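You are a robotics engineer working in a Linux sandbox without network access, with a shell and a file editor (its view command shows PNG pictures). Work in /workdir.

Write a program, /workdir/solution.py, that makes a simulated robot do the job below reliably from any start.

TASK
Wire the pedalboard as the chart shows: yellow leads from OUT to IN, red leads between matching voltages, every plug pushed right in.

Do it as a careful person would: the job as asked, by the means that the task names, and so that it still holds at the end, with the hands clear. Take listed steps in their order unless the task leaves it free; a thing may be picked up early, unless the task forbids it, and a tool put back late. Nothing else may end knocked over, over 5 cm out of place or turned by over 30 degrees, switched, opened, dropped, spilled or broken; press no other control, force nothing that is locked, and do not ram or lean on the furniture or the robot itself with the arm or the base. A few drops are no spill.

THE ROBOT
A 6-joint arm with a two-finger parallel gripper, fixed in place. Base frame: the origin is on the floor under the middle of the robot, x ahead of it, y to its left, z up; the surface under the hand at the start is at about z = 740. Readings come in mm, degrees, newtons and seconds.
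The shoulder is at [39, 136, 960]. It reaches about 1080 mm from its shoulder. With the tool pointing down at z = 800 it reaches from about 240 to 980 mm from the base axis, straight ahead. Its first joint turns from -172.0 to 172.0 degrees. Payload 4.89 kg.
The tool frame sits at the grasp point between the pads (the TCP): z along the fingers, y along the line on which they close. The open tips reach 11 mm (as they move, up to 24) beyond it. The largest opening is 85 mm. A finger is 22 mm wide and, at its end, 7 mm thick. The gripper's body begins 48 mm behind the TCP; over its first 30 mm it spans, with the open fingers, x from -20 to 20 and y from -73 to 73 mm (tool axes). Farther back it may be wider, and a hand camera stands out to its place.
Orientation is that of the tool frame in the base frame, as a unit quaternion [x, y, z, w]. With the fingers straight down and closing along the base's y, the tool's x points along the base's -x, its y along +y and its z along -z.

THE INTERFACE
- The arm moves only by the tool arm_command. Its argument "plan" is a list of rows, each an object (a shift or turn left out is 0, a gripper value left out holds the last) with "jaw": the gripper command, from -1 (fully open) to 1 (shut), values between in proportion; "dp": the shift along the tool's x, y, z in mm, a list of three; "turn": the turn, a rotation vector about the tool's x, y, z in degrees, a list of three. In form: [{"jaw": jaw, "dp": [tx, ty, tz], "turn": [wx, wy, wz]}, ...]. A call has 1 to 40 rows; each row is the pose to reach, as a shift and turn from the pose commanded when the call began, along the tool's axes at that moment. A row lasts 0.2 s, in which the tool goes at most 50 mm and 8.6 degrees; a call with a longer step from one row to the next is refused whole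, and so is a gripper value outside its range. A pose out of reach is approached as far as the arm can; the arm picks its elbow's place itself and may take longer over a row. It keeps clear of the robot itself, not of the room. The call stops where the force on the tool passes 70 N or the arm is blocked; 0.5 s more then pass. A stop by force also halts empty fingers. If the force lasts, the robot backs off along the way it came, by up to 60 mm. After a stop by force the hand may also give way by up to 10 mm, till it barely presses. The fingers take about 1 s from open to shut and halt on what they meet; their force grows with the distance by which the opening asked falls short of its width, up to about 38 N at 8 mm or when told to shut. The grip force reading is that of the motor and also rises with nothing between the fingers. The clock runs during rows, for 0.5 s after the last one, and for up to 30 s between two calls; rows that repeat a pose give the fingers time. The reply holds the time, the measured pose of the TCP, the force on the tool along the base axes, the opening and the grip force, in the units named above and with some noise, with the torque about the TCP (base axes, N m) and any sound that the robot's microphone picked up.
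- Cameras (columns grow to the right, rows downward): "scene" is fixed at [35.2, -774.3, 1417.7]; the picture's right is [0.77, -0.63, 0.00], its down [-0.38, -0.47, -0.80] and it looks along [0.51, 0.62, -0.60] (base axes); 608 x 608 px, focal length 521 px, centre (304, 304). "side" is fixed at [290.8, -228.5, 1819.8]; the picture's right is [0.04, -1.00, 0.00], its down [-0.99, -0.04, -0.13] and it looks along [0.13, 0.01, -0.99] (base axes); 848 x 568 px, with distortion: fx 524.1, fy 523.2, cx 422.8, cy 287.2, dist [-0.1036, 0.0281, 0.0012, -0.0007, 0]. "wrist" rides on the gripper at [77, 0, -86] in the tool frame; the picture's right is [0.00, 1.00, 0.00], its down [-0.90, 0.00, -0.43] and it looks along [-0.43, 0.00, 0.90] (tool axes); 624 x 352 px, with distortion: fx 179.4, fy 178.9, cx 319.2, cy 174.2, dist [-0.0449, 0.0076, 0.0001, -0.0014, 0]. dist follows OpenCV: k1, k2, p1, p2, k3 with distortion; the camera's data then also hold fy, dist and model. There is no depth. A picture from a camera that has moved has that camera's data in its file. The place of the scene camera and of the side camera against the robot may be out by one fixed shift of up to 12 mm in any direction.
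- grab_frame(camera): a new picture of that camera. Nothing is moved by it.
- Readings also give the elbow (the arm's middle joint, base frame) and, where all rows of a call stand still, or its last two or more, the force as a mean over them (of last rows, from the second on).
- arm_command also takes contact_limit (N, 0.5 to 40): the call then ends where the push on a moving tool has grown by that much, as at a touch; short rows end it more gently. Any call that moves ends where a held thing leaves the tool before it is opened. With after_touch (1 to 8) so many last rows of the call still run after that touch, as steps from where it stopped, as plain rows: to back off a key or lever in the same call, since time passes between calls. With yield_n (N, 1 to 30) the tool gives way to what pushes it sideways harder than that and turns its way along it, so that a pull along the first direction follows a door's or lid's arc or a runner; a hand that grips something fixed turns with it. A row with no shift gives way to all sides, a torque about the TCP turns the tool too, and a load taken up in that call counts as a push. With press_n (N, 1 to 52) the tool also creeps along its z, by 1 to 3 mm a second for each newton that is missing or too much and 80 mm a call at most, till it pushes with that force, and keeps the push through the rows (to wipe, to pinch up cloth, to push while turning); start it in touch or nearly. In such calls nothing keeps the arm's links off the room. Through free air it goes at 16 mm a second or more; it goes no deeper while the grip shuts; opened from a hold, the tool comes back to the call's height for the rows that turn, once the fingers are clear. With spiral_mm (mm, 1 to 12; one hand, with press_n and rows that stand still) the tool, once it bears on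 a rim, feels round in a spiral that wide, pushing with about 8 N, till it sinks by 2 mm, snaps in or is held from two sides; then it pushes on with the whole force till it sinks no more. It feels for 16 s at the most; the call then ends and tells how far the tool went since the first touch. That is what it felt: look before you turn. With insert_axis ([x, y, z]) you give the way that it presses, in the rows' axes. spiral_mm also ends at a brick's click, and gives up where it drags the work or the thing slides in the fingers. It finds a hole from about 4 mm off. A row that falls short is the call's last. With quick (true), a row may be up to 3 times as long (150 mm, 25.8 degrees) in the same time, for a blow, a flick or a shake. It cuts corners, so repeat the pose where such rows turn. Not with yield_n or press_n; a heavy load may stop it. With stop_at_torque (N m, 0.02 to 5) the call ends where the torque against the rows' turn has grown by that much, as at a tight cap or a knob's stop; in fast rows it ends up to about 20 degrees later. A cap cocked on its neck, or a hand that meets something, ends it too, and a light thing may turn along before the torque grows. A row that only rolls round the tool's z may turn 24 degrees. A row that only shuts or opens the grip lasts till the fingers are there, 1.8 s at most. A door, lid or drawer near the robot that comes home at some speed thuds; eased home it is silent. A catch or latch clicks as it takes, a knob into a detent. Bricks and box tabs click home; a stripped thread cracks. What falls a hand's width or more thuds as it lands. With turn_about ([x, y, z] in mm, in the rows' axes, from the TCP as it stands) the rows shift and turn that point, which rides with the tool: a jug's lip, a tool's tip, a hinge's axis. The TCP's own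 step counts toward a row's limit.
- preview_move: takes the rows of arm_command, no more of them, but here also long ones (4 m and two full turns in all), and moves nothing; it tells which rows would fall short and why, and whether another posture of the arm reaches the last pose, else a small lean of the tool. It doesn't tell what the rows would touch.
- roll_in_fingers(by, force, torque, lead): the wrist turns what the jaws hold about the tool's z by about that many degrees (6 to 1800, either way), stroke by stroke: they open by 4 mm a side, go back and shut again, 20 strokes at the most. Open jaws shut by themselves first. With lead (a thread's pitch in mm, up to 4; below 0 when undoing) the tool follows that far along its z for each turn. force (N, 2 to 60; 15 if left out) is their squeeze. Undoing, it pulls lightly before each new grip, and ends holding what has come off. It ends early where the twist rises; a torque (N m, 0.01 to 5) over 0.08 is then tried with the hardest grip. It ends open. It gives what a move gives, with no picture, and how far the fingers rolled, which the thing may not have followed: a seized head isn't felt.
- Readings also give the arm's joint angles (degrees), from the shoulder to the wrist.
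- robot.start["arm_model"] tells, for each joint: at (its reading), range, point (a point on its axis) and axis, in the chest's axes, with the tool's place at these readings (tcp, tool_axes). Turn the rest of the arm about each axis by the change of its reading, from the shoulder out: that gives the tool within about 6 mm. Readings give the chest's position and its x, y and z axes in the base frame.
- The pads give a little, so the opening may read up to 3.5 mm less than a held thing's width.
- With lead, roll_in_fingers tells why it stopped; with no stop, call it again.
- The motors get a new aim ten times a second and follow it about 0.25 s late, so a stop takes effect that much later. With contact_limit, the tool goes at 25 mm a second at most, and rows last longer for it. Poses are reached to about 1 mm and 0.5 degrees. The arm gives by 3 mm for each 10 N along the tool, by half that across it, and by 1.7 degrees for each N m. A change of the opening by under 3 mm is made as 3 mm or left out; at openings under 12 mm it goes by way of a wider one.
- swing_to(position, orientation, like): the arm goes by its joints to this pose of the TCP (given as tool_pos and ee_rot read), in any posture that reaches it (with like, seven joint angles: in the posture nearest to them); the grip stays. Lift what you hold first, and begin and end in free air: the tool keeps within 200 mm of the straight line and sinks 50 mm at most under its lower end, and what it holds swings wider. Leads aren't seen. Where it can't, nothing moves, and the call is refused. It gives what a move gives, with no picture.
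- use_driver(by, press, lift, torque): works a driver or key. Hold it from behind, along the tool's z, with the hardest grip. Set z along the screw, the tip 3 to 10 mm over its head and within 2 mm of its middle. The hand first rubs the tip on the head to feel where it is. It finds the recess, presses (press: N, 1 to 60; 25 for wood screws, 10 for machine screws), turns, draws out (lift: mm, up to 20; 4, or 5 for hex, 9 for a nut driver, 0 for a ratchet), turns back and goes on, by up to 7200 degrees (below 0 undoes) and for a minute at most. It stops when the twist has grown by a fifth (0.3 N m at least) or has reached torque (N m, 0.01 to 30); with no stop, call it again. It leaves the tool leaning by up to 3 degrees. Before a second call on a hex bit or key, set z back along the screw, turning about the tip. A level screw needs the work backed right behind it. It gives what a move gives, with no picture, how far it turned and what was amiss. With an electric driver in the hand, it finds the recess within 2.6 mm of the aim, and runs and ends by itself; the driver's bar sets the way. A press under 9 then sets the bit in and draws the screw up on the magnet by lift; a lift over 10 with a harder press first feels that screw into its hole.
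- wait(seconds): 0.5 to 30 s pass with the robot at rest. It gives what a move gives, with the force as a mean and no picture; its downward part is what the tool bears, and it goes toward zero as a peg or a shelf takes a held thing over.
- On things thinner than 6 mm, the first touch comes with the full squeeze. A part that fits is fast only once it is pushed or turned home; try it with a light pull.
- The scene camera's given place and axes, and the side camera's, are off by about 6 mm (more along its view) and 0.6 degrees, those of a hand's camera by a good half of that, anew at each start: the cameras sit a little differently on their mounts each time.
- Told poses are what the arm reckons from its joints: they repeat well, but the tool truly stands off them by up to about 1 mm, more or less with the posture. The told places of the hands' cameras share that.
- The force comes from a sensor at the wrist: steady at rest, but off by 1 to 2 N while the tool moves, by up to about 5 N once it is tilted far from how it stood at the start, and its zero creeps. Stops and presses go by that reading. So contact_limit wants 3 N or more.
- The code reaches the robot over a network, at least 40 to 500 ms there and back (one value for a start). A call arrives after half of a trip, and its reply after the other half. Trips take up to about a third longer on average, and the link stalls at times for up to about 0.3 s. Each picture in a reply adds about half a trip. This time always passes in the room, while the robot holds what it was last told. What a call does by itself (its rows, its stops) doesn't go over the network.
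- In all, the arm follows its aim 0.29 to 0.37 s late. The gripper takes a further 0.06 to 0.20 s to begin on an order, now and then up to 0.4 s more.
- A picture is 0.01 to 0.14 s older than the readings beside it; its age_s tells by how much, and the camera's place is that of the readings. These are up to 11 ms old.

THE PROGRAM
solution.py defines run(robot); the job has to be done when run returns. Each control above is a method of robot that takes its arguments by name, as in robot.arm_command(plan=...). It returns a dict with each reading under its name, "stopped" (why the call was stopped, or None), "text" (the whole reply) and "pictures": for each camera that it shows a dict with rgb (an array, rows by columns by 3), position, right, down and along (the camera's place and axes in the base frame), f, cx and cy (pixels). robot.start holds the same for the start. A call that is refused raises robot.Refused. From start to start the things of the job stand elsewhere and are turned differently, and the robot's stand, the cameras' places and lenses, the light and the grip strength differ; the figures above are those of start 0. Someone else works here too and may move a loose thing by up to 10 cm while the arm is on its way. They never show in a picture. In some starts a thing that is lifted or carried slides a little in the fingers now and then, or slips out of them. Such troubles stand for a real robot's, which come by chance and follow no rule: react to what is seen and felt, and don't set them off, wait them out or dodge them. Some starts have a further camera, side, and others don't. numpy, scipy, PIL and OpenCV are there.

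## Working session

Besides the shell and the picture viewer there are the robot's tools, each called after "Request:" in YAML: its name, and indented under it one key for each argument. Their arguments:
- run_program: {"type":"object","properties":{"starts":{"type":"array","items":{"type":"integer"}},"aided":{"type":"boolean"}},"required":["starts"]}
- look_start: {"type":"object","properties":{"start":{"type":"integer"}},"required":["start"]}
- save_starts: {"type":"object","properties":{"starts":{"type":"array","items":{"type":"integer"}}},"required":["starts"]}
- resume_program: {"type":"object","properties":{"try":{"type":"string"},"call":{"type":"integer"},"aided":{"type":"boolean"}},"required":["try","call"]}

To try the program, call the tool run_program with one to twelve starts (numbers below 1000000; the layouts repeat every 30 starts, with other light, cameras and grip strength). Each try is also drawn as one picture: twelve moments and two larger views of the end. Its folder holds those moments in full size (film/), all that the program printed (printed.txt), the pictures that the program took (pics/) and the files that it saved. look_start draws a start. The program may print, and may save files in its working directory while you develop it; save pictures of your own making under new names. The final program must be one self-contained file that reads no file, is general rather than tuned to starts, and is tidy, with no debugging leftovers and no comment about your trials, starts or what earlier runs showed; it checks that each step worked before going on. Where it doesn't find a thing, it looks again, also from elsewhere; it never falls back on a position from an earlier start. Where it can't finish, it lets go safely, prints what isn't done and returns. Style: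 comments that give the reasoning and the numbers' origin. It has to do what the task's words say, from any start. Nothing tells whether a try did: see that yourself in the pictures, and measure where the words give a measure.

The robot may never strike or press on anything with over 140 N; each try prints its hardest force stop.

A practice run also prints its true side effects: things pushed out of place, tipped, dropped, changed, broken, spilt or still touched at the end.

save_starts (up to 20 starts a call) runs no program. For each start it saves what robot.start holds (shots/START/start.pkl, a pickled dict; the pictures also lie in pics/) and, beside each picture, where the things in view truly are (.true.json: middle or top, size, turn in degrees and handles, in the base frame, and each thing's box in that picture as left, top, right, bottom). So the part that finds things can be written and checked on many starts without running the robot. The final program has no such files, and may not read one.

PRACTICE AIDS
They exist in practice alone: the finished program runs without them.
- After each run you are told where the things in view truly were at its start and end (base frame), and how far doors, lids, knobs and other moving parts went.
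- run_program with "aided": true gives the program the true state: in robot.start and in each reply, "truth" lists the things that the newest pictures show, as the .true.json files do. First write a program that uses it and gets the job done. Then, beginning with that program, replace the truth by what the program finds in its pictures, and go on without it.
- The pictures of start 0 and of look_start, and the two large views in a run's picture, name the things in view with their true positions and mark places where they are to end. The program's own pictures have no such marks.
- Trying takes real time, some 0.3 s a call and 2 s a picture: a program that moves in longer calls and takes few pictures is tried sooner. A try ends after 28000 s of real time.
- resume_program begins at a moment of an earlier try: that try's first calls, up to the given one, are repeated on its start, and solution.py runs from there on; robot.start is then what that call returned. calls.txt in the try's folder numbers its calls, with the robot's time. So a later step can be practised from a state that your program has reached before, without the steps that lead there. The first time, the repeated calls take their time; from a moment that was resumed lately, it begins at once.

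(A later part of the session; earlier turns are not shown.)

```bash
cd /workdir && sed -n 780,1280p solution.py
```

```text
        return Plug(kind, self.board.socket(name) + kind.barrel / 2 * UP, -UP)

    def board_distance(self, points):
        local = self.board.to_local(points)
        distance = box_distance(local, (0, -2.5, PLATE_HEIGHT - BOARD_HEIGHT - 10), (217, 109.5, 10))
        distance = np.minimum(distance, box_distance(local, (0, 68, -30), (130, 25, 30)))
        # The pedals are alike and symmetric, so fold them all onto one half of one.
        local[..., 0] = np.abs(np.abs(np.abs(local[..., 0]) - 105.6) - 52.8)
        distance = np.minimum(distance, box_distance(local, (0, -42.5, -30), (44, 58, 30)))
        distance = np.minimum(distance, box_distance(local, (16, -49, 5), (3, 3, 5)) - 5.5)    # knob
        return np.minimum(distance, box_distance(local, (0, -90, 7), (1, 1, 7)) - 7.5)   # footswitch

    def chart_distance(self, points):
        """To the wedge that the chart fills, and to the wall, which is no nearer than its foot."""
        u, v, z = np.moveaxis(self.chart.to_local(points), -1, 0)
        lean = np.radians(CHART_LEAN)
        out = np.stack([np.abs(u) - CHART_HALF_WIDTH, z * np.sin(lean) - v * np.cos(lean),
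                        z - CHART_LENGTH * np.cos(lean)], -1)
        wedge = np.linalg.norm(np.maximum(out, 0), axis=-1) + np.minimum(out.max(-1), 0)
        foot = self.chart.to_base([[s * CHART_HALF_WIDTH, 185.0, 0] for s in (-1, 1)])
        return np.minimum(wedge - 8.0, foot[:, 0].max() - points[..., 0])     # 8: its pose's error

    def distance(self, points, loose=(), skip=()):
        """To the nearest hard thing above the table: with these loose plugs, without those sockets'."""
        distance = np.minimum(self.board_distance(points), self.chart_distance(points))
        for name, kind in self.seated.items():
            if name not in skip:
                foot = self.board.socket(name)
                distance = np.minimum(distance, segment_distance(
                    points, foot, foot + (kind.barrel + 3) * UP) - kind.radius)
        for plug in loose:
            distance = np.minimum(distance, segment_distance(points, plug.tip, plug.tail) - plug.kind.radius)
        return distance

    def cord_distance(self, points, skip=()):
        """To the cords of the plugs that are in. They give way, but shouldn't be caught."""
        distance = np.full(points.shape[:-1], 999.0)
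        local = self.board.to_local(points)
        for pair in PATCHES:        # the stiff yellow ones stand as arches
            count = sum(name in self.seated for name in pair)
            if count and not set(pair) & set(skip):
                middle = (SOCKETS[pair[0]][0] + SOCKETS[pair[1]][0]) / 2
                half = (26, 6, 45) if count == 2 else (34, 14, 55)
                distance = np.minimum(distance, box_distance(local, (middle, 0, 80), half))
        for name, kind in self.seated.items():      # the red ones bend over just above the boot
            if kind is RED and name not in skip:
                distance = np.minimum(distance, box_distance(local, (*SOCKETS[name], 46), (3, 3, 6)) - 5)
        return distance

    def tangle(self, positions, rots):
        """How deep the fingertips or the camera are in the space where finished power leads may
        stand in loops: up to 90 mm round the line that runs 70 mm over their two sockets."""
        points = np.stack([positions + TIP * rots[..., 2], positions + rots @ CAMERA])
        depth = np.zeros(positions.shape[:-1])
        for pair in FEEDS:
            if all(name in self.seated for name in pair):
                ends = [self.board.socket(name) + 70 * UP for name in pair]
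                depth = np.maximum(depth, 90 - segment_distance(points, *ends).min(0))
        return depth

    def clearance(self, position, rot, opening, loose=(), skip=()):
        """How far the pads and the rest of the arm keep off hard things, how far the pads are over
        the table, and the hand and the wrist from the cords; all -99 where the arm can't take the pose.

        The balls round the wrist's housings reach 15 mm lower than these do.
        """
        balls = hand_balls(opening)
        posture = Posture(position, rot)
        arm_centres, arm_radii = posture.balls()
        hand = position[..., None, :] + balls[:, :3] @ np.swapaxes(rot, -1, -2)
        centres, radii = np.concatenate([hand, arm_centres], -2), np.concatenate([balls[:, 3], arm_radii])
        gaps = self.distance(centres, loose, skip) - radii
        heights = centres[..., 2] - self.table - radii
        found = [gaps[..., :24], np.minimum(gaps, heights)[..., 24:], heights[..., :24],
                 self.cord_distance(hand, skip) - balls[:, 3], self.cord_distance(arm_centres) - arm_radii + 15]
        return Clearance(*(np.where(posture.possible, part.min(-1), -99.0) for part in found))


def hand_angles(position, rot):
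    """hand_rotation's angles, the azimuth in the turn that the last joint's stops allow."""
    azimuth, tilt, pitch = Rotation.from_matrix(rot @ TOOL_DOWN).as_euler('ZXY', degrees=True).T
    posture = Posture(position, rot)
    natural = posture.pan + 180.0 - posture.roll
    return np.stack([natural + wrap(azimuth - natural), -pitch, tilt], -1)


def interpolate(poses, step=45.0, turn=8.0):
    """Poses along straight legs through those given (the first left out), each a row's worth."""
    positions, rots = [], []
    for (p0, r0), (p1, r1) in zip(poses, poses[1:]):
        a0, a1 = hand_angles(p0, r0), hand_angles(p1, r1)
        count = int(np.ceil(max(np.linalg.norm(p1 - p0) / step, np.linalg.norm(a1 - a0) / turn, 0.1)))
        while True:
            shares = np.arange(count + 1)[:, None] / count
            leg = hand_rotation(*(a0 + shares * (a1 - a0)).T)
            turns = Rotation.from_matrix(np.swapaxes(leg[:-1], 1, 2) @ leg[1:]).magnitude()
            if np.degrees(turns.max()) <= turn + 0.2:
                break
            count += 1
        positions.append((p0 + shares * (p1 - p0))[1:])
        rots.append(leg[1:])
    return np.concatenate(positions), np.concatenate(rots)


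def viewpoint(target, distance, azimuth, pitch, tilt=0.0):
    """The pose from which the hand camera sees the target a little clear of the fingertips."""
    rot = hand_rotation(azimuth, pitch, tilt)
    sight = np.array([-np.sin(np.radians(12.0)), 0.0, np.cos(np.radians(12.0))])
    return target - rot @ (CAMERA + distance * sight), rot


def grasp_pose(plug, side, angle, depth):
    """The hand on a plug: its z at angle to the plug's axis, leaning out to side, camera outmost.

    One corner of each pad passes the axis by depth (on the table that can be the radius at most).
    The other corner is the lowest part of the hand once the plug is upright, so it stays a few
    mm behind the barrel's face.
    """
    sine, cosine = np.sin(np.radians(angle)), np.cos(np.radians(angle))
    z, x = cosine * plug.axis - sine * side, sine * plug.axis + cosine * side
    spare = min(plug.kind.barrel - 23.0, 5.0)
    corner = plug.face - min(2 * PAD * sine + spare, plug.kind.barrel - 5.0) * plug.axis - depth * side
    return corner - TIP * z + PAD * x, axes(z, x)


def upright_pose(held, face, azimuth):
    """The pose that holds a plug pin down with its face at a point, the hand leaning to azimuth."""
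    rot = hand_rotation(azimuth, -np.degrees(np.arctan2(held.axis[0], held.axis[2])))
    return face - rot @ held.face, rot


def lying_pose(held, middle, azimuth):
    """The pose that lays a plug flat with its middle at a point, its pin toward azimuth."""
    angle = np.degrees(np.arctan2(held.axis[0], held.axis[2]))
    rot = hand_rotation(azimuth + 180.0 * (angle < 0), np.copysign(90.0, angle) - angle)
    return middle - rot @ held.middle, rot


def shifted(pose, by):
    return pose[0] + by, pose[1]


# ---------------------------------------------------------------------------------------------
# Planning: routes, viewpoints, grasps, and where to lay things.
# ---------------------------------------------------------------------------------------------
GRASP_ANGLES = (36.0, 42.0, 48.0)       # steeper suits the table, flatter suits the sockets
FETCH_ANGLES = (55.0, 72.0, 90.0)       # from either end, for a plug that is only to be moved
HOVER = 4.0                             # a pin's height over its socket before it goes in
SLIDING = 26.0                          # the opening at which one finger alone bears on a plug
SPREAD = 32.0                           # the opening that parts a patch lead's plugs by a finger or two
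APPROACH = 45.0                         # the last, straight part of the way to a plug

Grasp = namedtuple('Grasp', 'score pose approach direct')
Lean = namedtuple('Lean', 'score azimuth')
Load = namedtuple('Load', 'plug anchor hang', defaults=(None, 0.0))


def work_opening(kind):
    """6 mm to spare on each side of a barrel."""
    return 2 * kind.radius + 12.0


def route_slack(room, positions, rots, opening, load, skip):
    """How much room there is at each pose of a route: a row for each part of the arm and its load.

    The table counts as higher by the leads on it, and cords count less than hard things.
    """
    free = room.clearance(positions, rots, opening, skip=skip)
    slack = [free.pads + 2, free.rest - 2, np.maximum(free.table - 12, np.minimum(free.table, 2)),
             np.maximum(free.cords, 0.3 * free.cords) + 6, free.wrist + 6]
    if load:
        tip, tail = positions + rots @ load.plug.tip, positions + rots @ load.plug.tail
        slack += [room.distance(tip, skip=skip), tip[:, 2] - room.table, room.cord_distance(tip, skip) + 6]
        if load.anchor is not None:
            slack.append(load.plug.kind.cord - 10 - np.linalg.norm(tail - load.anchor, axis=1))
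        if load.hang:
            below = positions[:, None] - np.linspace(0.5, 1.0, 4)[:, None] * load.hang * UP
            gaps = np.minimum(room.distance(below), room.cord_distance(below))
            slack.append(np.maximum(np.minimum(gaps, below[..., 2] - room.table).min(1) - 8, 0))
    return np.array(slack)


def route_cost(room, corners, opening, load=None, skip=()):
    """Infinite if the route through these poses is tighter on the way than at its ends."""
    positions, rots = interpolate([corners[0], *corners], 15.0, 4.0)
    slack = route_slack(room, positions, rots, opening, load, skip)
    at_ends = slack[:, [0, -1]].min(1, keepdims=True)
    if (slack[:, 3:] < np.clip(np.minimum(at_ends, max(at_ends.min(), -4.0)), -30.0, 2.0) - 2.0).any():
        return np.inf
    slack = slack.min(0)
    # The arm cuts corners at speed, so 20 mm of room is worth a detour. Loops of cord catch on
    # fingers that go across, far less on those that go up or down.
    across = np.linalg.norm(np.diff((positions + TIP * rots[..., 2])[:, :2], axis=0), axis=1)
    return (len(slack) + 2 * len(corners) + 0.03 * np.sum(np.maximum(20 - slack, 0) ** 2)
            + 0.04 * (across + 1) @ room.tangle(positions, rots)[1:])


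def cheapest(room, routes, opening, load=None, skip=()):
    """The best of some routes, without its first pose; None if none of them is free."""
    costs = [route_cost(room, corners, opening, load, skip) for corners in routes]
    return routes[np.argmin(costs)][1:] if np.isfinite(min(costs)) else None


def turning_along(points, first, last, rest=None, share=0.0):
    """Poses along a chain of points, the hand's angles going from first to last. If rest is given
    (azimuths at both ends, pitch), they pass through that, which takes this share of the way."""
    lengths = np.cumsum([0.0, *np.linalg.norm(np.diff(points, axis=0), axis=1) + 1e-3])
    knots, angles = [0.0, 1.0], [first, last]
    if rest:
        knots, angles = [0.0, share, 1 - share, 1.0], [first, (rest[0], rest[2], 0), (rest[1], rest[2], 0), last]
    stops = np.union1d(lengths / lengths[-1], knots)
    positions = np.stack([np.interp(stops, lengths / lengths[-1], column) for column in np.transpose(points)], 1)
    return list(zip(positions, hand_rotation(*(np.interp(stops, knots, column) for column in np.transpose(angles)))))


def plan_route(room, start, goal, opening, load=None, skip=(), via=()):
    """The corners of the cheapest of some up-across-down routes, or None if none of them is free.

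    Near the robot the arm reaches best with the fingers straight down, and far from it with the
    hand leaning toward it, so some routes pass through these postures.
    """
    first, last = hand_angles(*start), hand_angles(*goal)
    heights = [(z, z) for z in room.board.origin[2] + np.array([-99, 50, 110, 170, 230, 300])]
    heights += [(start[0][2] + a, goal[0][2] + b) for a, b in ((40, 40), (100, 0), (0, 100), (40, 150))]
    heights = {(max(low, start[0][2]), max(high, goal[0][2])) for low, high in heights}
    turns = [(None, 0.0), *itertools.product([(first[0], last[0], 0.0), (180.0, 180.0, -35.0)], (0.01, 0.35))]
    routes = []
    for (low, high), turn in itertools.product(sorted(heights), turns):
        corners = turning_along([(*start[0][:2], low), *via, (*goal[0][:2], high)], first, last, *turn)
        routes.append([start, *corners[int(low == start[0][2]):len(corners) - int(high == goal[0][2])], goal])
    return (cheapest(room, routes, opening, load, skip)
            or cheapest(room, detours(start, goal, via), opening, load, skip))


def detours(start, goal, via):
    """Routes for far out, where the stretched arm can't turn the hand: it turns nearer the robot."""
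    routes = []
    for nearer, higher, lift in grid((120, 240), (80, 160, 240), (5, 50, 110)):
        ends = [position + higher * UP - nearer * unit((position - SHOULDER) * (1, 1, 0))
                for position in (start[0], *via, goal[0])]
        if via:
            ends[0][2] = ends[1][2] = via[0][2]
        routes.append([start, shifted(start, lift * UP), *turning_along(ends, hand_angles(*start), hand_angles(*goal)),
                       shifted(goal, lift * UP), goal])
    return routes


def plan_carry(room, start, goal, load, sweep):
    """The route for a power lead's second plug: up over the first, round, and down from behind.

    A slack cord beside a leaning hand catches on the fingers' knuckles. So the hand stays upright,
    with the cord hanging below it, until the cord's other end is at its back.

    An earlier lead may stand in a loop that reaches 45 mm past a pedal's jack, and the fingers would
    press it under the plug. With sweep they come down in front of it, and push it back. The loop
    folds the way that it is rubbed, so past the knobs they go low, and then rise toward the jack.
    """
    first, last = hand_angles(*start), hand_angles(*goal)
    u, v, _ = room.board.to_local([load.anchor, goal[0]]).T
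    for front, height, pitch in grid((60, 45, 30, 0) if sweep else (0,), (255, 220, 185), (10, 0, -12)):
        apex = room.board.to_base([u[0], v[0], height])
        behind = room.board.to_base([u.mean(), v.max() + 20, 175.0])
        low = shifted(goal, front * (0.1 * UP - room.board.v))
< truncated 2 characters >      sweeping = [low, shifted(goal, -min(front, 30) * room.board.v), shifted(goal, 8 * UP)] if front else []
        corners = [start, (apex, hand_rotation(first[0], pitch)), (apex, hand_rotation(last[0], pitch)),
                   (behind, hand_rotation(last[0], min(pitch, last[1] / 2))), shifted(low, 100 * UP), *sweeping, goal]
        if np.isfinite(route_cost(room, corners, 12.0, load)):
            return corners[1:]
    return None


def plan_view(room, target, distance, opening, now, wish):
    """The free pose with a clear sight of the target that scores most, by wish(sights) less the
    hand's turn to get there; None if there is none."""
    angles = grid(np.arange(0, 360, 15), np.arange(-45, 46, 15))
    poses = viewpoint(target, distance, *angles.T)
    sights = unit(target - poses[0] - poses[1] @ CAMERA)
    slack = route_slack(room, *poses, opening, None, ()).min(0)
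    line = target - sights[:, None] * np.linspace(18, distance, 16)[:, None]
    turns = np.abs(hand_angles(*poses) - hand_angles(*now)).sum(1)
    score = (wish(sights) - turns / 600 - 0.03 * np.maximum(25 - slack, 0) - 0.04 * room.tangle(*poses)
             - 0.15 * np.maximum(8 - room.distance(line).min(1), 0) - 0.02 * np.maximum(Posture(*poses).span - 740, 0))
    best = np.argmax(np.where(slack > 8, score, -np.inf))
    return (poses[0][best], poses[1][best]) if slack[best] > 8 else None


def plan_lean(room, held, name, wish, spread):
    """A score, and the azimuth near wish to which the hand can lean while it plugs in here;
    None if there is no room for it."""
    leans = wish + np.arange(-spread, spread + 1, 7.5)
    faces = room.board.socket(name) + np.array([0.0, 20.0, 45.0])[:, None, None] * UP
    positions, rots = upright_pose(held, faces, leans)
    free = room.clearance(positions, np.broadcast_to(rots, (3, *rots.shape)), 2 * held.kind.radius + 8, skip=(name,))
    slack = np.min([free.pads + 4, free.rest, np.maximum(free.cords, 0.3 * free.cords) + 8, free.wrist + 3], (0, 1))
    stretch = np.maximum(heading(leans)[:, 0], 0)       # leaning away from the robot
    score = np.where(slack > 3, np.minimum(slack, 10) - 0.03 * np.abs(leans - wish) - 6 * stretch, -np.inf)
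    return Lean(score.max(), leans[np.argmax(score)]) if slack.max() > 3 else None


def plan_grasp(room, plug, name, loose, views, wish=None, skip=()):
    """The best direct grasp (one to put the plug into this socket with), else the best of any kind;
    None if there is none. At an outlet a steep grasp would bring the camera down on the pack;
    at the pedals it can be as steep as lets the fingers pass over the knobs.

    Where a loose plug lies close, the hand may go off the middle, to get a finger in between.
    """
    reversed_plug = Plug(plug.kind, plug.middle, -plug.axis)
    crowded = any(np.linalg.norm(other.middle - plug.middle) < 70 for other in loose)
    depths = (10.0, plug.kind.radius - 0.7, plug.kind.radius - 2.0)
    steep = () if name in OUTLETS else (55.0,) if plug.kind is YELLOW else (54.0, 58.0)
    for direct, ends, angles in ((True, [plug], GRASP_ANGLES + steep), (False, [plug, reversed_plug], FETCH_ANGLES)):
        for offsets in [(0.0,), (-4.5, -2.5, 2.5, 4.5)][:1 + crowded]:
            grasps = [Grasp(*best_side(room, *choice, loose, offsets, views, wish, skip), direct)
                      for choice in itertools.product(ends, angles, depths)]
            best = max(grasps, key=lambda grasp: grasp.score)
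            if np.isfinite(best.score):
                return best
    return None


def best_side(room, plug, angle, depth, loose, offsets, views, wish, skip):
    """Score, pose and approach of the best way round a plug to take it, with the hand off its
    middle by one of the offsets, and near the azimuth wish."""
    kind = plug.kind
    up, aside = axes(plug.axis, UP + 1e-3 * room.board.v).T[:2]
    turns = [0.0] if plug.middle[2] < room.table + 20 else np.radians(np.arange(0.0, 360.0, 15.0))
    turns, off = grid(turns, offsets).T
    sides = np.cos(turns)[:, None] * up + np.sin(turns)[:, None] * aside
    positions, rots = grasp_pose(plug, sides, angle, depth)
    positions = positions + off[:, None] * rots[..., 1]
    approaches = APPROACH * unit(sides + UP)
    way = positions + np.array([0.0, 0.3, 0.65, 1.0])[:, None, None] * approaches
    free = room.clearance(way, np.broadcast_to(rots, (4, *rots.shape)), work_opening(kind), loose, skip)
    free = Clearance(*np.min(free, 1))
    score = (1.5 * np.minimum(free.pads, 4) + 0.8 * np.minimum(free.rest, 12) + 0.3 * np.minimum(free.cords, 0)
             + 0.2 * np.minimum(free.wrist - 15, 0) + 1.2 * min(depth, kind.radius) + 0.3 * depth - 0.15 * angle)
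    if wish is not None:
        score -= 0.06 * np.abs(wrap(azimuth_of(rots[..., 0]) - wish))
    # Cords that lie where the pads come down would be pinched along.
    landing = grid((-PAD, -PAD / 2), (-1, 1), (TIP - 6, TIP)) * (1, work_opening(kind) / 2, 1)
    landing = positions[:, None] + landing @ np.swapaxes(rots, 1, 2)
    score -= 8 * (clutter(views, landing) * (landing[..., 2] < room.table + 12)).max(1) + 1.5 * np.abs(off)
    # If it must, the wrist may brush the top third of a patch lead's arch, which bends aside.
    fits = (free.pads > -1.0) & (free.rest > 2) & (free.table > 0) & (free.wrist > -28) & (rots[:, 2, 2] < -0.25)
    for position, rot in room.barred:
        turned = np.degrees(Rotation.from_matrix(rot.T @ rots).magnitude())
        fits &= (np.linalg.norm(positions - position, axis=1) > 12) | (turned > 14)
    score = np.where(fits, score, -np.inf)
    index = np.argmax(score)
    return score[index], (positions[index], rots[index]), approaches[index]


def plan_sliding(room, plug, loose, tied=False):
    """For a plug that lies too close to something for a finger: poses that slide it out under one
    fingertip, lengthwise and on an arc; None if there is no room for that. One that is tied to a
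    socket by its cord can only go tail first."""
    aside, plans = unit(np.cross(UP, plug.axis)), []
    for side, way, facing in grid((1, -1), (-1,) if tied else (1, -1), (0, 180)):
        centre = plug.middle + 80 * side * aside
        turns = Rotation.from_rotvec(side * way * np.linspace(0, 40, 5)[:, None] * UP, degrees=True).as_matrix()
        # The plug lags a little behind the finger. The idle finger is on the inside of the arc.
        start = (plug.middle - 4 * way * plug.axis + (SLIDING / 2 + 3.5) * side * aside
                 + (plug.kind.radius + 2 + tip_reach(SLIDING)) * UP)
        poses = centre + turns @ (start - centre), turns @ hand_rotation(azimuth_of(plug.axis) + facing, 0.0)
        free = Clearance(*np.min(room.clearance(*poses, SLIDING), 1))
        ends = np.array([plug.tip, plug.middle, plug.tail]) - centre
        gap = room.distance(centre + ends @ turns[-1].T, loose).min() - plug.kind.radius
        if min(gap, free.pads, free.rest - 8, free.wrist) > 0 and np.ptp(Posture(*poses).roll) < 90:
            # Pulled by its head, it leaves its neighbour's cord behind too.
            plans.append((min(gap, 25) + 8 * way - abs(Posture(*poses).roll[0]) / 100, len(plans), list(zip(*poses))))
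    return max(plans)[2] if plans else None


def plan_spreading(room, plug, loose, views):
    """For a patch plug that lies against its partner: a pose with the shut fingers on the bare
    table between their two cords; None if there is none."""
    poses = []
    for other in loose:
        if plug.kind is other.kind is YELLOW and np.linalg.norm(other.middle - plug.middle) < 35:
            frame = axes(UP, plug.axis + other.axis)
            between = np.append((plug.tail + other.tail)[:2] / 2, room.table + 1.0)
            footprint = box_points((-PAD - 1, -9, 2), (PAD + 1, 9, 2), 1.5) @ frame.T
            for back, aside, facing in grid(range(20, 56, 5), range(-9, 10, 3), (0, 180)):
                place = between + frame @ (-back, aside, 0)
                pose = place + TIP * UP, hand_rotation(azimuth_of(frame[:, 0]) + facing, 0.0)
                free = room.clearance(*pose, SPREAD, loose)
                if min(free.pads, free.rest - 8, free.wrist) > 0 and clutter(views, place + footprint).max() < 0.5:
                    poses.append((back + abs(aside) + abs(Posture(*pose).roll) / 100, len(poses), pose))
    return min(poses)[2] if poses else None


def ease_of_taking(room, plug, name, loose, spread):
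    """How well a plug that is to be laid like this can be taken, should its cord turn it by spread."""
    grasps = [plan_grasp(room, Plug(plug.kind, plug.middle - 10 * plug.axis, heading(azimuth_of(plug.axis) + turn)),
                         name, loose, []) for turn in (-spread, 0, spread)]
    return np.mean([grasp.score if grasp and grasp.direct else -10.0 for grasp in grasps])


def plan_put_down(room, held, name, now, loose, views):
    """Poses that lay a whole lead on a bare part of the table, its cord trailing; None if there is none."""
    kind, places = held.kind, []
    trail = kind.cord / 2 + 30
    area = box_points((-trail, -60, -kind.radius), (60, 60, -kind.radius), 6)
    for u, v, turn in grid((-440, -380, -320, -260, 260, 320, 380, 440), np.arange(-180, 181, 45), range(0, 360, 30)):
        plug = Plug(kind, room.board.to_base([u, v, kind.radius - BOARD_HEIGHT]), heading(room.board.facing + turn))
        spot = plug.middle + area @ axes(UP, plug.axis).T
        if room.distance(spot[::7]).min() > 5:
            places.append((150 * bare(views, spot).mean() - np.linalg.norm(plug.middle - now) / 40, plug))
    ways = []
    for score, plug in sorted(places, key=lambda place: -place[0]):
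        down = lying_pose(held, plug.middle + 1.5 * UP, azimuth_of(plug.axis))
        way = [shifted(down, kind.hang * UP - 0.6 * trail * plug.axis), shifted(down, 25 * UP - 15 * plug.axis), down]
        if route_slack(room, *interpolate([way[0], *way], 15.0), work_opening(kind), None, ()).min() > 0:
            ways.append((score + 2 * ease_of_taking(room, plug, name, loose, 35), way))
        if len(ways) == 30:
            break
    return max(ways, key=lambda way: way[0])[1] if ways else None


def laying_places(room, first, second, loose, bearings):
    """Where a power lead's free end can lie while the other is in the first socket, each with a
    score for how well it can be taken to the second; the best first.

    Its cord turns it till it points away from the socket and up to 5 degrees farther to the front,
    and lets it lie 240 mm from there, give or take 40 mm. So it is kept away from the loose plugs
    and the cords behind them.
    """
    socket, places = room.board.socket(first), []
    for away in heading(bearings):
        plug = Plug(RED, np.append((socket + 240 * away)[:2], room.table + RED.radius), away)
        spot = plug.middle + box_points((-40, -20, 0), (70, 20, 0), 4) @ axes(UP, away).T
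        cord = socket + np.linspace(15, 150, 20)[:, None] * away + 35 * UP
        # Nearer the robot than the pedals, the table may end.
        if (room.board.to_local(spot)[:, 1].min() > -110 and room.distance(spot).min() > 5
                and min(room.distance(cord, skip=(first,)).min(), room.cord_distance(cord, (first,)).min()) > 6):
            crowding = sum(ramp(segment_distance(spot, other.tip, other.tail - 110 * other.axis), 45, 5).mean()
                           for other in loose)
            turned = replace(plug, axis=unit(away - 0.09 * room.board.v))
            places.append((ease_of_taking(room, turned, second, [], 10) - 14 * crowding, plug))
    return sorted(places, key=lambda place: -place[0])


def plan_laying(room, first, second, loose, held):
    """For a power lead on its way to the first socket: how its free end will lie, the hand's
    lean at the socket, and the way there; None if there is none.

    The free end is dragged behind the plug that is held. The cord has to leave the hand at its
    back, so the hand must be able to lean the other way. The left is the better side: fetched from
    the right, a lead lays its slack on the pedal, where the plug may come down on it.
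    """
    plans = []
    for score, laid in laying_places(room, first, second, loose, np.arange(0.0, 360.0, 7.5)):
        lean = plan_lean(room, held, first, azimuth_of(-laid.axis), 60)
        over = room.board.socket(first) + (RED.pin + HOVER) * UP
        way = lean and plan_drag(room, held, laid, upright_pose(held, over, lean.azimuth))
        if way:
            plans.append((score + 0.5 * lean.score - 8 * (laid.axis @ room.board.u > 0), laid, lean.azimuth, way))
    return max(plans, key=lambda plan: plan[0])[1:] if plans else None


def plan_turning(room, first, second, loose, held, start):
    """For a free end that is held the wrong way: the poses that lay it down again, nearby if
    that can be, so that it can be taken the right way; None if there are none."""
    anchor = room.plug_in(first, RED).tail
    bearing = azimuth_of(start[0] - anchor)
    # If it lay about as its cord turns it, it would come to lie the same way again in that place.
    least = 15.0 * (held.to_base(start).axis @ heading(bearing) > 0.9)
    for spread in (30.0 + least, 180.0):
        swings = np.arange(-spread, spread, 7.5)
        for score, laid in laying_places(room, first, second, loose, bearing + swings[np.abs(swings) >= least]):
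            down = lying_pose(held, laid.middle + 1.5 * UP, azimuth_of(laid.axis))
            free = room.clearance(*down, work_opening(RED), loose)
            if score > -5 and min(free.pads, free.rest, free.wrist + 20) > 2:
                corners = plan_route(room, start, shifted(down, 25 * UP), 12.0, Load(held, anchor), (first,))
                if corners:
                    return [*corners, shifted(down, 10 * UP), down]
    return None


def plan_drag(room, held, laid, hover):
    """Poses that lower a hanging plug to the table beyond laid, tip it over and drag it there."""
    touch = laid.tip + 25 * laid.axis
    tipped, end = touch + (RED.hang - 40) * UP - 15 * laid.axis, hover[0] + 12 * UP
    points = [touch + (RED.hang + 20) * UP, tipped, 0.3 * tipped + 0.7 * end, end]
    last, ways = hand_angles(*hover), []
    for share, pitch in itertools.product((0.0, 0.5, 1.0), (last[1], 0.0)):
        first = (last[0] + share * (180.0 - last[0]), pitch, 0.0)
        way = [*turning_along(points[:3], first, last), (points[3], hover[1]), hover]
        slack = route_slack(room, *interpolate([way[0], *way], 15.0, 4.0), 12.0, Load(held), ()).min(0)
        if slack.min() > 1:
            ways.append((share + np.mean(np.maximum(20 - slack, 0)), len(ways), way))
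    return min(ways)[2] if ways else None


# ---------------------------------------------------------------------------------------------
# The robot.
# ---------------------------------------------------------------------------------------------
class Setback(Exception):
    """A step didn't work; whoever catches this looks again and makes a new plan."""
```

```bash
cd /workdir && sed -n 1280,1760p solution.py
```

```text
class Caught(Exception):
    """The hand is caught in a cord, and could get free only by tearing at it."""


class Arm:
    """Absolute poses on top of the robot's relative rows. pose is the one last commanded."""

    def __init__(self, robot):
        self.robot = robot
        self.reading = robot.start
        self.pose = self.measured
        self.opening = OPEN
        self.astray = False         # whether the robot's commanded pose may be off ours
        self.tare = np.zeros(3)     # the force reading with nothing touched
        self.snapped = False        # whether a plug was heard to snap home since this was reset
        self.correction, self.gains = np.zeros(6), 1.0      # of the hand camera

    @property
    def measured(self):
        return (np.array(self.reading['tool_pos'], float),
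                Rotation.from_quat(self.reading['ee_rot']).as_matrix())

    @property
    def force(self):
        return np.array(self.reading.get('mean force', self.reading['ft_force']), float)

    @property
    def load(self):
        return self.force - self.tare

    @property
    def width(self):
        return self.reading['gripper_width']

    def rows(self, positions, rots):
        position, rot = self.pose
        turns = Rotation.from_matrix(rot.T @ rots).as_rotvec(degrees=True)
        return [{'dp': shift.tolist(), 'turn': turn.tolist(), 'jaw': 1.0 - 2.0 * self.opening / OPEN}
                for shift, turn in zip((positions - position) @ rot, turns)]

    def command(self, positions, rots, **options):
        """One call. True if it ran through all of its rows."""
        try:
            self.reading = self.robot.arm_command(plan=self.rows(positions, rots), **options)
        except self.robot.Refused as refusal:
            raise Setback(f'a move was refused ({refusal})') from None
        self.snapped |= any(line.startswith('heard') and 'snap' in line
                            for line in self.reading['text'].splitlines())
        whole = not self.reading['stopped'] and 'out of reach' not in self.reading['text']
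        self.pose = positions[-1], rots[-1]
        if not whole or 'press_n' in options:
            self.pose, self.astray = self.measured, True
        return whole

    def resync(self):
        """In free air: counts from where the tool is, which takes out the arm's 1 mm of error.

        After a stop our commanded pose may be off the robot's, turn and all.
        """
        if self.astray:
            self.shift(np.zeros(3), settle=2)
        self.pose = self.measured if self.astray else (self.measured[0], self.pose[1])
        self.astray = False

    def follow(self, positions, rots, **options):
        """Any number of rows. True if the arm got through them without a stop."""
        while len(positions):
            # A call takes 40 rows, and a row's turn is ambiguous from half a turn on.
            turned = Rotation.from_matrix(self.pose[1].T @ rots[:40]).magnitude() > np.radians(170)
            count = np.argmax(turned) if turned.any() else 40
            if not self.command(positions[:count], rots[:count], **options):
                return False
            positions, rots = positions[count:], rots[count:]
        return True

    def move(self, *poses, step=45.0, turn=8.0, settle=0, **options):
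        """Straight legs through the poses, and settle more rows at the last."""
        return self.follow(*interpolate([self.pose, *poses, *[poses[-1]] * settle], step, turn), **options)

    def shift(self, by, **options):
        return self.move((self.pose[0] + by, self.pose[1]), **options)

    def grip(self, opening):
        self.opening = opening
        self.shift(np.zeros(3), settle=1)

    def look(self, camera='wrist'):
        reply = self.robot.grab_frame(camera=camera)
        picture = reply['pictures'][camera]
        return self.view(picture, camera)

    def view(self, picture, camera):
        if camera != 'wrist':
            return View(picture)
        return View(picture, (self.measured, self.width), self.correction, self.gains)


# ---------------------------------------------------------------------------------------------
# Looking for things.
# ---------------------------------------------------------------------------------------------
# From 15 N on a cord drags the board. The force reading drifts by up to 5 N as the hand tilts.
TUG = 7.0               # N; the cord of a held plug has caught
SNAG = 12.0             # N; the hand has run into a cord


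class Lookout:
    """Moves the arm about and finds the board and the plugs."""

    def __init__(self, robot):
        self.arm = Arm(robot)
        self.room = None
        self.held = None        # the plug between the fingers, in the tool frame
        self.started = set()    # sockets in which a plug was left standing, not yet right in
        self.loose = []         # the free plugs that were last seen on the table
        self.free_ends = {}     # socket of a lead that is half plugged in: where its other plug was left
        self.scans = []         # views of the table, the newest last
        self.put = None         # the plug that was last put down, and a bonus for taking it again
        self.wary = 0           # on how many more routes the hand feels its way throughout

    def check(self, whole):
        """After a move: it has to have run to its end, and the plug has to be held still."""
        if self.held and self.arm.width < 2 * self.held.kind.radius - 4:
            self.held = None
            raise Setback('the plug slipped out of the fingers')
        if not whole:
            raise Setback(f'a move ended early ({self.arm.reading["stopped"]})')

    def move(self, *poses, **options):
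        self.check(self.arm.move(*poses, **options))

    def travel(self, goal, anchor=None, hang=0.0, skip=(), via=(), settle=1):
        self.arm.resync()
        start, load = self.arm.pose, self.held and Load(self.held, anchor, hang)
        corners = plan_route(self.room, start, goal, max(self.arm.opening, 12.0), load, skip, via)
        if not corners:
            raise Setback('no free route')
        # Each corner is given twice, for the arm to catch up; a hanging plug wants a gentle pace.
        way = [start, *[corner for corner in corners[:-1] for _ in range(2)], *[goal] * (1 + settle)]
        positions, rots = interpolate(way, 30.0 if self.held else 45.0)
        # Among loops of cord the hand feels its way.
        among = (self.room.tangle(positions, rots) > 0) | (self.wary > 0)
        among |= np.append(self.room.tangle(*start) > 0, among[:-1])
        self.wary -= 1
        for rows in np.split(np.arange(len(among)), np.flatnonzero(np.diff(among)) + 1):
            if not among[rows[0]]:
                self.check(self.arm.follow(positions[rows], rots[rows]))
            elif not self.arm.follow(positions[rows], rots[rows], contact_limit=SNAG):
                self.wary = 3
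                self.retrace(way)
                if not self.held:
                    self.work_free()
                raise Setback('the hand has run into a cord')

    def retrace(self, way):
        """From where the tool has stopped on a way, back to its beginning."""
        positions, rots = interpolate([way[0], *way], 20.0)
        here = np.argmin(np.linalg.norm(positions - self.arm.pose[0], axis=1)
                         + 50 * np.linalg.norm(rots - self.arm.pose[1], axis=(1, 2)))
        self.move(*list(zip(positions, rots))[here::-1], settle=1)

    def work_free(self):
        """Takes the empty hand up out of the loops of cord. One that lies over the camera holds it
        down; then the hand slips out sideways first, best with the fingers leading."""
        arm, room, held_down = self.arm, self.room, False
        start = arm.pose
        if room.tangle(*start) <= 0:
            return
        for reach, turn in ((0, 0), (100, 180), (70, 90), (70, 270), (100, 135), (100, 225), (70, 0)):
            low = shifted(start, -0.15 * reach * UP)
            out = shifted(low, reach * (heading(hand_angles(*start)[0] + turn) + 0.3 * UP))
            way = [start, low, out, shifted(out, max(room.board.origin[2] + 190 - out[0][2], 0.0) * UP)]
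            if np.isfinite(route_cost(room, way, arm.opening)):
                if arm.move(*way[1:], step=20.0, contact_limit=TUG):
                    return
                self.retrace(way)
                held_down = True
        if held_down:
            raise Caught('the hand is caught in a cord')

    def back_off(self, *shifts):
        """Moves the empty hand away from what it has let go of, without tearing at any cord."""
        start = self.arm.pose
        way = [shifted(start, shift) for shift in shifts]
        if not self.arm.move(*way, step=20.0, contact_limit=TUG):
            self.work_free()

    def look_at(self, target, distance, wish, earlier=()):
        """The view that scores most by wish(sights), at least 25 degrees off the earlier views."""
        def score(sights):
            same = [sights @ unit(target - view.position) > np.cos(np.radians(25)) for view in earlier]
            return wish(sights) - 5.0 * np.sum(same, 0)

        pose = plan_view(self.room, target, distance, self.arm.opening, self.arm.pose, score)
        if pose is None:
            raise Setback('no viewpoint')
        self.travel(pose)
        return self.arm.look()

    def look_down_at(self, target, distance, earlier=()):
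        return self.look_at(target, distance, lambda sights: -3 * sights[:, 2], earlier)

    def look_across(self, plug, earlier):
        """A close view from the side that adds most to an earlier view of the plug."""
        before = unit(plug.middle - earlier.position)
        return self.look_at(plug.middle, 150.0, lambda sights: 1.5 * np.abs(np.cross(sights, plug.axis) @ before),
                            [earlier])

    def locate_board(self):
        """Finds the board and the chart, and calibrates the hand camera on the board's sockets."""
        arm = self.arm
        views = [arm.view(picture, camera) for camera, picture in arm.robot.start['pictures'].items()]
        lookouts = [(np.array([480.0, y, 1100.0]), hand_rotation(180.0, -20.0)) for y in (-100, 150, -350)]
        for lookout in lookouts:
            board, quality = find_board(views)
            if quality > 0.55:
                self.room = Room(board, find_chart(views, board)[0])
                close = []
                # From the front, the right, steeply and the left: u, v, distance, azimuth, pitch.
                for u, v, distance, azimuth, pitch in ((0, 20, 230, 180, 10), (70, 10, 190, 115, 25),
                                                       (0, 10, 175, 180, -25), (-70, 10, 190, 245, 25)):
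                    pose = viewpoint(board.to_base([u, v, 0]), distance, board.facing + azimuth, pitch)
                    with suppress(Setback):
                        self.travel(pose)
                        close.append(arm.look())
                board, correction, sightings, misfit = calibrate(close, board)
                if sightings >= 20 and misfit < 0.4:
                    self.room.board, arm.correction = board, correction
                    arm.gains = white_balance(close, board)
                    return
            arm.shift(max(1100.0 - arm.pose[0][2], 0.0) * UP)
            arm.move(lookout, settle=1)
            views = [arm.look(), arm.look('scene')]
        raise Setback('the pedalboard was not found')

    def relocate_board(self):
        """Follows a board that has been pushed, by the jacks at its two ends, which stay open."""
        room, ends = self.room, ('ECHO OUT', 'FUZZ IN')
        views = [self.look_down_at(room.board.socket(name), 260.0) for name in ends]
        x, y, z = room.board.origin
        span = np.arange(-120.0, 121.0, 12.0)
        rough = find_pattern(views, board_pattern(), z, x + span, y + span, room.board.facing + span[::2] / 5)[0]
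        names = [name for name in SOCKETS if name not in room.seated and name not in self.started]
        # The colours alone place it up to 10 mm off. Where sockets say no better, it has stayed.
        guesses = [room.board, *(Frame(rough.origin + by, rough.facing) for by in grid((0, -8, 8), (0, -8, 8), (0,)))]
        board, agreeing = max((follow_board(views, guess, names) for guess in guesses), key=lambda fit: fit[1])
        if agreeing >= 2 and max(np.linalg.norm(board.socket(name) - room.board.socket(name)) for name in ends) > 1.5:
            room.board = board

    def scan_table(self, kind, u, v):
        """Looks down at this part of the table: {each plug that lies there: its views}."""
        board, height = self.room.board, kind.radius - BOARD_HEIGHT
        view = self.look_down_at(board.to_base([u, v, height]), 240.0)
        self.scans = [*self.scans[-7:], view]
        points = board.to_base(box_points((u - 190, v - 190, height), (u + 190, v + 190, height), 2.5))
        points = points[self.room.distance(points) > 3]
        plugs = [plug for plug in find_plugs([view], kind, points, True) if self.in_plain_sight(view, plug)]
        return {plug: [view] for plug in plugs}

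    def in_plain_sight(self, view, plug):
        """False for what is seen on the board or the chart, and only seems to lie on the table."""
        line = plug.middle + np.linspace(0.03, 0.9, 40)[:, None] * (view.position - plug.middle)
        return self.room.distance(line).min() > 0

    def scan_board(self, kind, u, v):
        """The same for a part of the board, where a plug may lie or lean any way, so it takes two views."""
        room, views = self.room, []
        for _ in range(2):
            views.append(self.look_down_at(room.board.to_base([u, v, 10]), 235.0, views))
        points = room.board.to_base(box_points((u - 120, v - 120, -58), (u + 120, v + 120, 60), 3.5))
        points = points[blob_response(views, kind, points) > 0.2]
        plugs = [plug for plug in find_plugs(views, kind, points[room.distance(points) > 3], False, 4)
                 if room.distance(plug.middle[None])[0] > 2
                 and all(np.linalg.norm((plug.middle - room.board.socket(name))[:2]) > 11 for name in room.seated)]
        return {plug: views for plug in plugs}

    def scan(self, kind, u, v):
        return (self.scan_board if abs(u) < 215 and abs(v) < 110 else self.scan_table)(kind, u, v)

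    def find_lead(self, kind, name, count):
        """Of count leads that are not plugged in anywhere, the plug that is easiest to take to
        this socket, and its views."""
        side = 1 if kind is YELLOW else -1
        # First on the side of the board where this colour is kept, then on it, and all round it.
        places = [(side * u, v) for u, v in (
            (340, -40), (340, 130), (290, -200), (300, 260), (500, 60), (470, -130), (130, 0), (-130, 0), (0, 0),
            (110, -190), (-110, -190), (130, 200), (-130, 200), (-340, -40), (-340, 130), (-290, -200))]
        known = [plug.middle for plug in self.loose if plug.kind is kind]
        last, bonus = self.put if self.put and self.put[0].kind is kind else (None, 0.0)
        recent = ([last.middle] if last else []) + ([np.mean(known, 0)] if known else [])
        found = {}
        for index, place in enumerate([*(self.room.board.to_local(point)[:2] for point in recent), *places]):
            with suppress(Setback):
                seen = self.scan(kind, *place)
                found.update({plug: views for plug, views in seen.items() if plug.quality > 0.65
                              and all(apart(plug, other) for other in found) and not self.maybe_tied(plug, seen)})
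            if len(found) >= 2 * count or (found and index > len(recent)):
                self.loose, choices = list(found), {}
                for plug, views in found.items():
                    grasp = plan_grasp(self.room, plug, name, self.others(plug), views)
                    # The rearmost red ones go first, which clears the table where free ends are laid.
                    rear = 0.03 * self.room.board.to_local(plug.middle)[1] * (kind is RED)
                    if grasp:
                        choices[plug] = grasp.score + 25 * min(plug.quality, 1.0) + rear + 50 * grasp.direct
                    elif index and (plan_spreading(self.room, plug, self.others(plug), views)
                                    or plan_sliding(self.room, plug, self.others(plug))):
                        choices[plug] = min(self.room.distance(plug.middle[None])[0], 40.0) - 200
                if choices and last:
                    nearest = min(found, key=lambda plug: np.linalg.norm(plug.middle - last.middle))
                    if nearest in choices and np.linalg.norm(nearest.middle - last.middle) < 50:
                        choices[nearest] += bonus
                if choices:
                    plug = max(choices, key=choices.get)
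                    return plug, found[plug]
        raise Setback(f'no free {kind.colour} lead was found')

    def maybe_tied(self, plug, seen):
        """Whether this plug could be the free end of a lead that is half plugged in. That may lie
        well off the place where it was left, but has no other plug of those seen at its side."""
        alone = not any(paired(plug, other) for other in seen)
        return any(not apart(plug, end) or alone and np.linalg.norm(plug.middle - end.middle) < 120
                   for end in self.free_ends.values())

    def find_free_end(self, first, second):
        """The other plug of the lead that is in the first socket, and its views."""
        room, kind = self.room, self.room.seated[first]
        guess = self.free_ends.get(first) or room.plug_in(second, kind).moved(20 * UP)
        anchor = room.plug_in(first, kind).tail
        u = SOCKETS[first][0]
        around = [(u, 0), (u - 90, 30), (u + 90, 30), (np.copysign(300, u), 0), (u, 190), (u, -170)]
        for place in [room.board.to_local(guess.middle)[:2], *around]:
            found = {}
            with suppress(Setback):
                found = self.scan(kind, *place)

            def doubt(plug):
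                # Leads that haven't been used lie where they lay.
                old = any(not apart(plug, other) and plug.axis @ other.axis > 0.9 for other in self.loose)
                return (min(np.linalg.norm(plug.middle - guess.middle), 100) + 20 * (1 - plug.axis @ guess.axis)
                        + 150 * old + 70 * any(paired(plug, other) for other in found)
                        + 150 * max(0.8 - plug.quality, 0))

            near = [plug for plug in found if np.linalg.norm(plug.tail - anchor) < kind.cord and doubt(plug) < 150]
            if near:
                plug = self.free_ends[first] = min(near, key=doubt)
                self.loose = [other for other in found if other is not plug] or self.loose
                return plug, found[plug]
        raise Setback(f'the free end of the lead in {first} was not found')

    def others(self, plug):
        return [other for other in self.loose if apart(plug, other)]

    def refit(self, views, plug, reach):
        """The plug as all these views show it; taken to lie flat where it nearly does."""
        found = find_plugs(views, plug.kind, plug.middle + box_points([-reach] * 3, [reach] * 3, 2.0), False, 1)
        fitted = max([fit_free(views, plug), *found], key=lambda p: p.quality)
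        if fitted.quality < 0.55 or np.linalg.norm(fitted.middle - plug.middle) > 2 * reach:
            raise Setback('the plug is not where it was')
        flat = self.room.table + plug.kind.radius
        if fitted.middle[2] < flat + 1.5 and fitted.axis[2] > -0.06:      # only its cord can tip it, tail up
            level = Plug(plug.kind, np.append(fitted.middle[:2], flat), unit(fitted.axis * (1, 1, 0)))
            fitted = fit_lying(views, level)
        return fitted


# ---------------------------------------------------------------------------------------------
# Handling plugs.
# ---------------------------------------------------------------------------------------------
PECKS = ((0, 0), (-2.5, 0), (2.5, 0), (-5, 0), (0, 2.2), (0, -2.2), (5, 0))     # a hole takes a pin 1.5 mm off
STIFFNESS = 2.9         # N for each mm that the arm is asked past a contact
GRIP_PUSH = 18.0        # N; from about 21 N on a barrel slides through the pads
MOST_PUSH = 55.0        # N; a push fit takes 45 N at most
BOOT = 4.5              # the fingers read more than this on a boot, less on a cord
LEANS = (0.0, 6.0, -6.0, 12.0, -12.0)       # of a patch plug that stands loose in its jack
PROUD = 3.0             # the camera's error can make a flush plug look up to 2.2 mm higher
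LOOSE = PROUD + 1.5     # from farther off, a plug's height is measured less well


class Handler(Lookout):
    """Takes plugs, puts them down and plugs them in."""

    def ease_to(self, pose):
        """The last few mm to a pose close to something hard. At speed a touch would be a blow."""
        if not self.arm.move(pose, step=5.0, settle=1, contact_limit=8.0):
            if np.linalg.norm(self.arm.measured[0] - pose[0]) > 3.0:
                self.room.barred.append(pose)
                raise Setback('something is in the way')

    def pick(self, plug, views, name, wish=None, skip=()):
        """Takes a plug that these views show, after measuring it from close by.

        Returns where it was, and whether it is held in a way that it can be put into this socket.
        """
        arm, room = self.arm, self.room
        arm.opening, lying = work_opening(plug.kind), plug.middle[2] < room.table + 20
        grasp = plan_grasp(room, plug, name, self.others(plug), views, wish, skip)
        if grasp and lying and len(views) < 2:
            views = [*views, self.look_across(plug, views[0])]
            plug = self.refit(views, plug, 8.0)
            grasp = plan_grasp(room, plug, name, self.others(plug), views, wish, skip)
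        if grasp:
            self.travel(shifted(grasp.pose, grasp.approach), skip=skip)
            views = [*views, arm.look()]
            plug = self.refit(views, plug, 5.0)
            grasp = plan_grasp(room, plug, name, self.others(plug), views, azimuth_of(grasp.pose[1][:, 0]), skip)
        if not grasp:
            if lying and not self.spread(plug, views):
                self.slide_out(plug)
            raise Setback('there was no room to take the plug')
        self.shut_on(plug, grasp, skip)
        self.loose = self.others(plug)
        return plug, grasp.direct

    def spread(self, plug, views):
        """Parts the plugs of a patch lead by opening the fingers between its cords, as one of them
        can't be slid without the other. False if it doesn't lie that way."""
        arm, pose = self.arm, plan_spreading(self.room, plug, self.others(plug), views)
        if pose is None:
            return False
        arm.opening = 0.0
        self.travel(shifted(pose, APPROACH * UP))
        arm.resync()
        self.move(shifted(pose, 15 * UP), step=20.0)
        self.ease_to(pose)
        arm.grip(SPREAD)
        self.move(pose, settle=25)      # the cord takes some seconds to keep a new shape
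        arm.grip(SPREAD / 2)
        self.back_off(APPROACH * UP)
        return True

    def slide_out(self, plug):
        """Makes room for the fingers beside a plug, by sliding it lengthwise under one fingertip.

        A finger that is pushed down between two barrels jams, and a plug that is rolled aside
        is rolled back by its cord.
        """
        arm, room = self.arm, self.room
        way = plan_sliding(room, plug, self.others(plug), not all(apart(plug, end) for end in self.free_ends.values()))
        if way is None:
            return
        arm.opening = SLIDING
        self.travel(shifted(way[0], 50 * UP))
        near = find_plugs([arm.look()], plug.kind, plug.middle + box_points((-12, -12, 0), (12, 12, 0), 2.0), True, 2)
        miss = min([other.middle - plug.middle for other in near], key=np.linalg.norm, default=np.full(3, 99.0))
        if np.linalg.norm(miss) > 8:
            raise Setback('the plug is not where it was')
        way = [shifted(pose, miss) for pose in way]
        arm.resync()
        self.move(shifted(way[0], 10 * UP), way[0], step=10.0, settle=1)
        self.move(*[way[0]] * 5, *way, step=4.0, settle=1, press_n=4.0)
        self.move(shifted(way[-1], 40 * UP), step=10.0)

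    def shut_on(self, plug, grasp, skip):
        arm, kind = self.arm, plug.kind
        if np.linalg.norm(grasp.pose[0] + grasp.approach - arm.pose[0]) > 10:
            self.travel(shifted(grasp.pose, grasp.approach), skip=skip)
        arm.resync()
        self.move(shifted(grasp.pose, grasp.approach / 3), step=20.0)
        self.ease_to(grasp.pose)
        held, arm.tare = plug.to_tool(arm.measured), arm.force
        arm.grip(0.0)
        if abs(arm.width - 2 * kind.radius) > 1.5:
            raise Setback(f'the fingers shut to {arm.width:.0f} mm')
        # The pads have centred the plug and turned it into their plane.
        self.held = Plug(kind, held.middle * (1, 0, 1), unit(held.axis * (1, 0, 1)))

    def let_go(self):
        """Opens the fingers a little, and rises clear of what they held."""
        self.held = None
        self.arm.grip(work_opening(YELLOW))
        self.back_off(20 * UP, 30 * UP - 25 * self.arm.pose[1][:, 2])

    def draw_clear(self):
        """The plate stands on feet, and a cord that has slipped under it would lift the board.
        So a plug whose cord lies close to it is first drawn away along the table."""
        room, start = self.room, self.arm.pose
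        plug = self.held.to_base(start)
        cord = plug.tail - np.linspace(0, 60, 5)[:, None] * plug.axis
        if plug.middle[2] < room.table + 15 and room.board_distance(cord).min() < 10:
            away = room.board.rot @ unit(room.board.to_local(plug.middle) * (1, 2, 0))      # it is half as deep as wide
            way = [start, shifted(start, 20 * away + 15 * UP), shifted(start, 70 * away + 25 * UP)]
```

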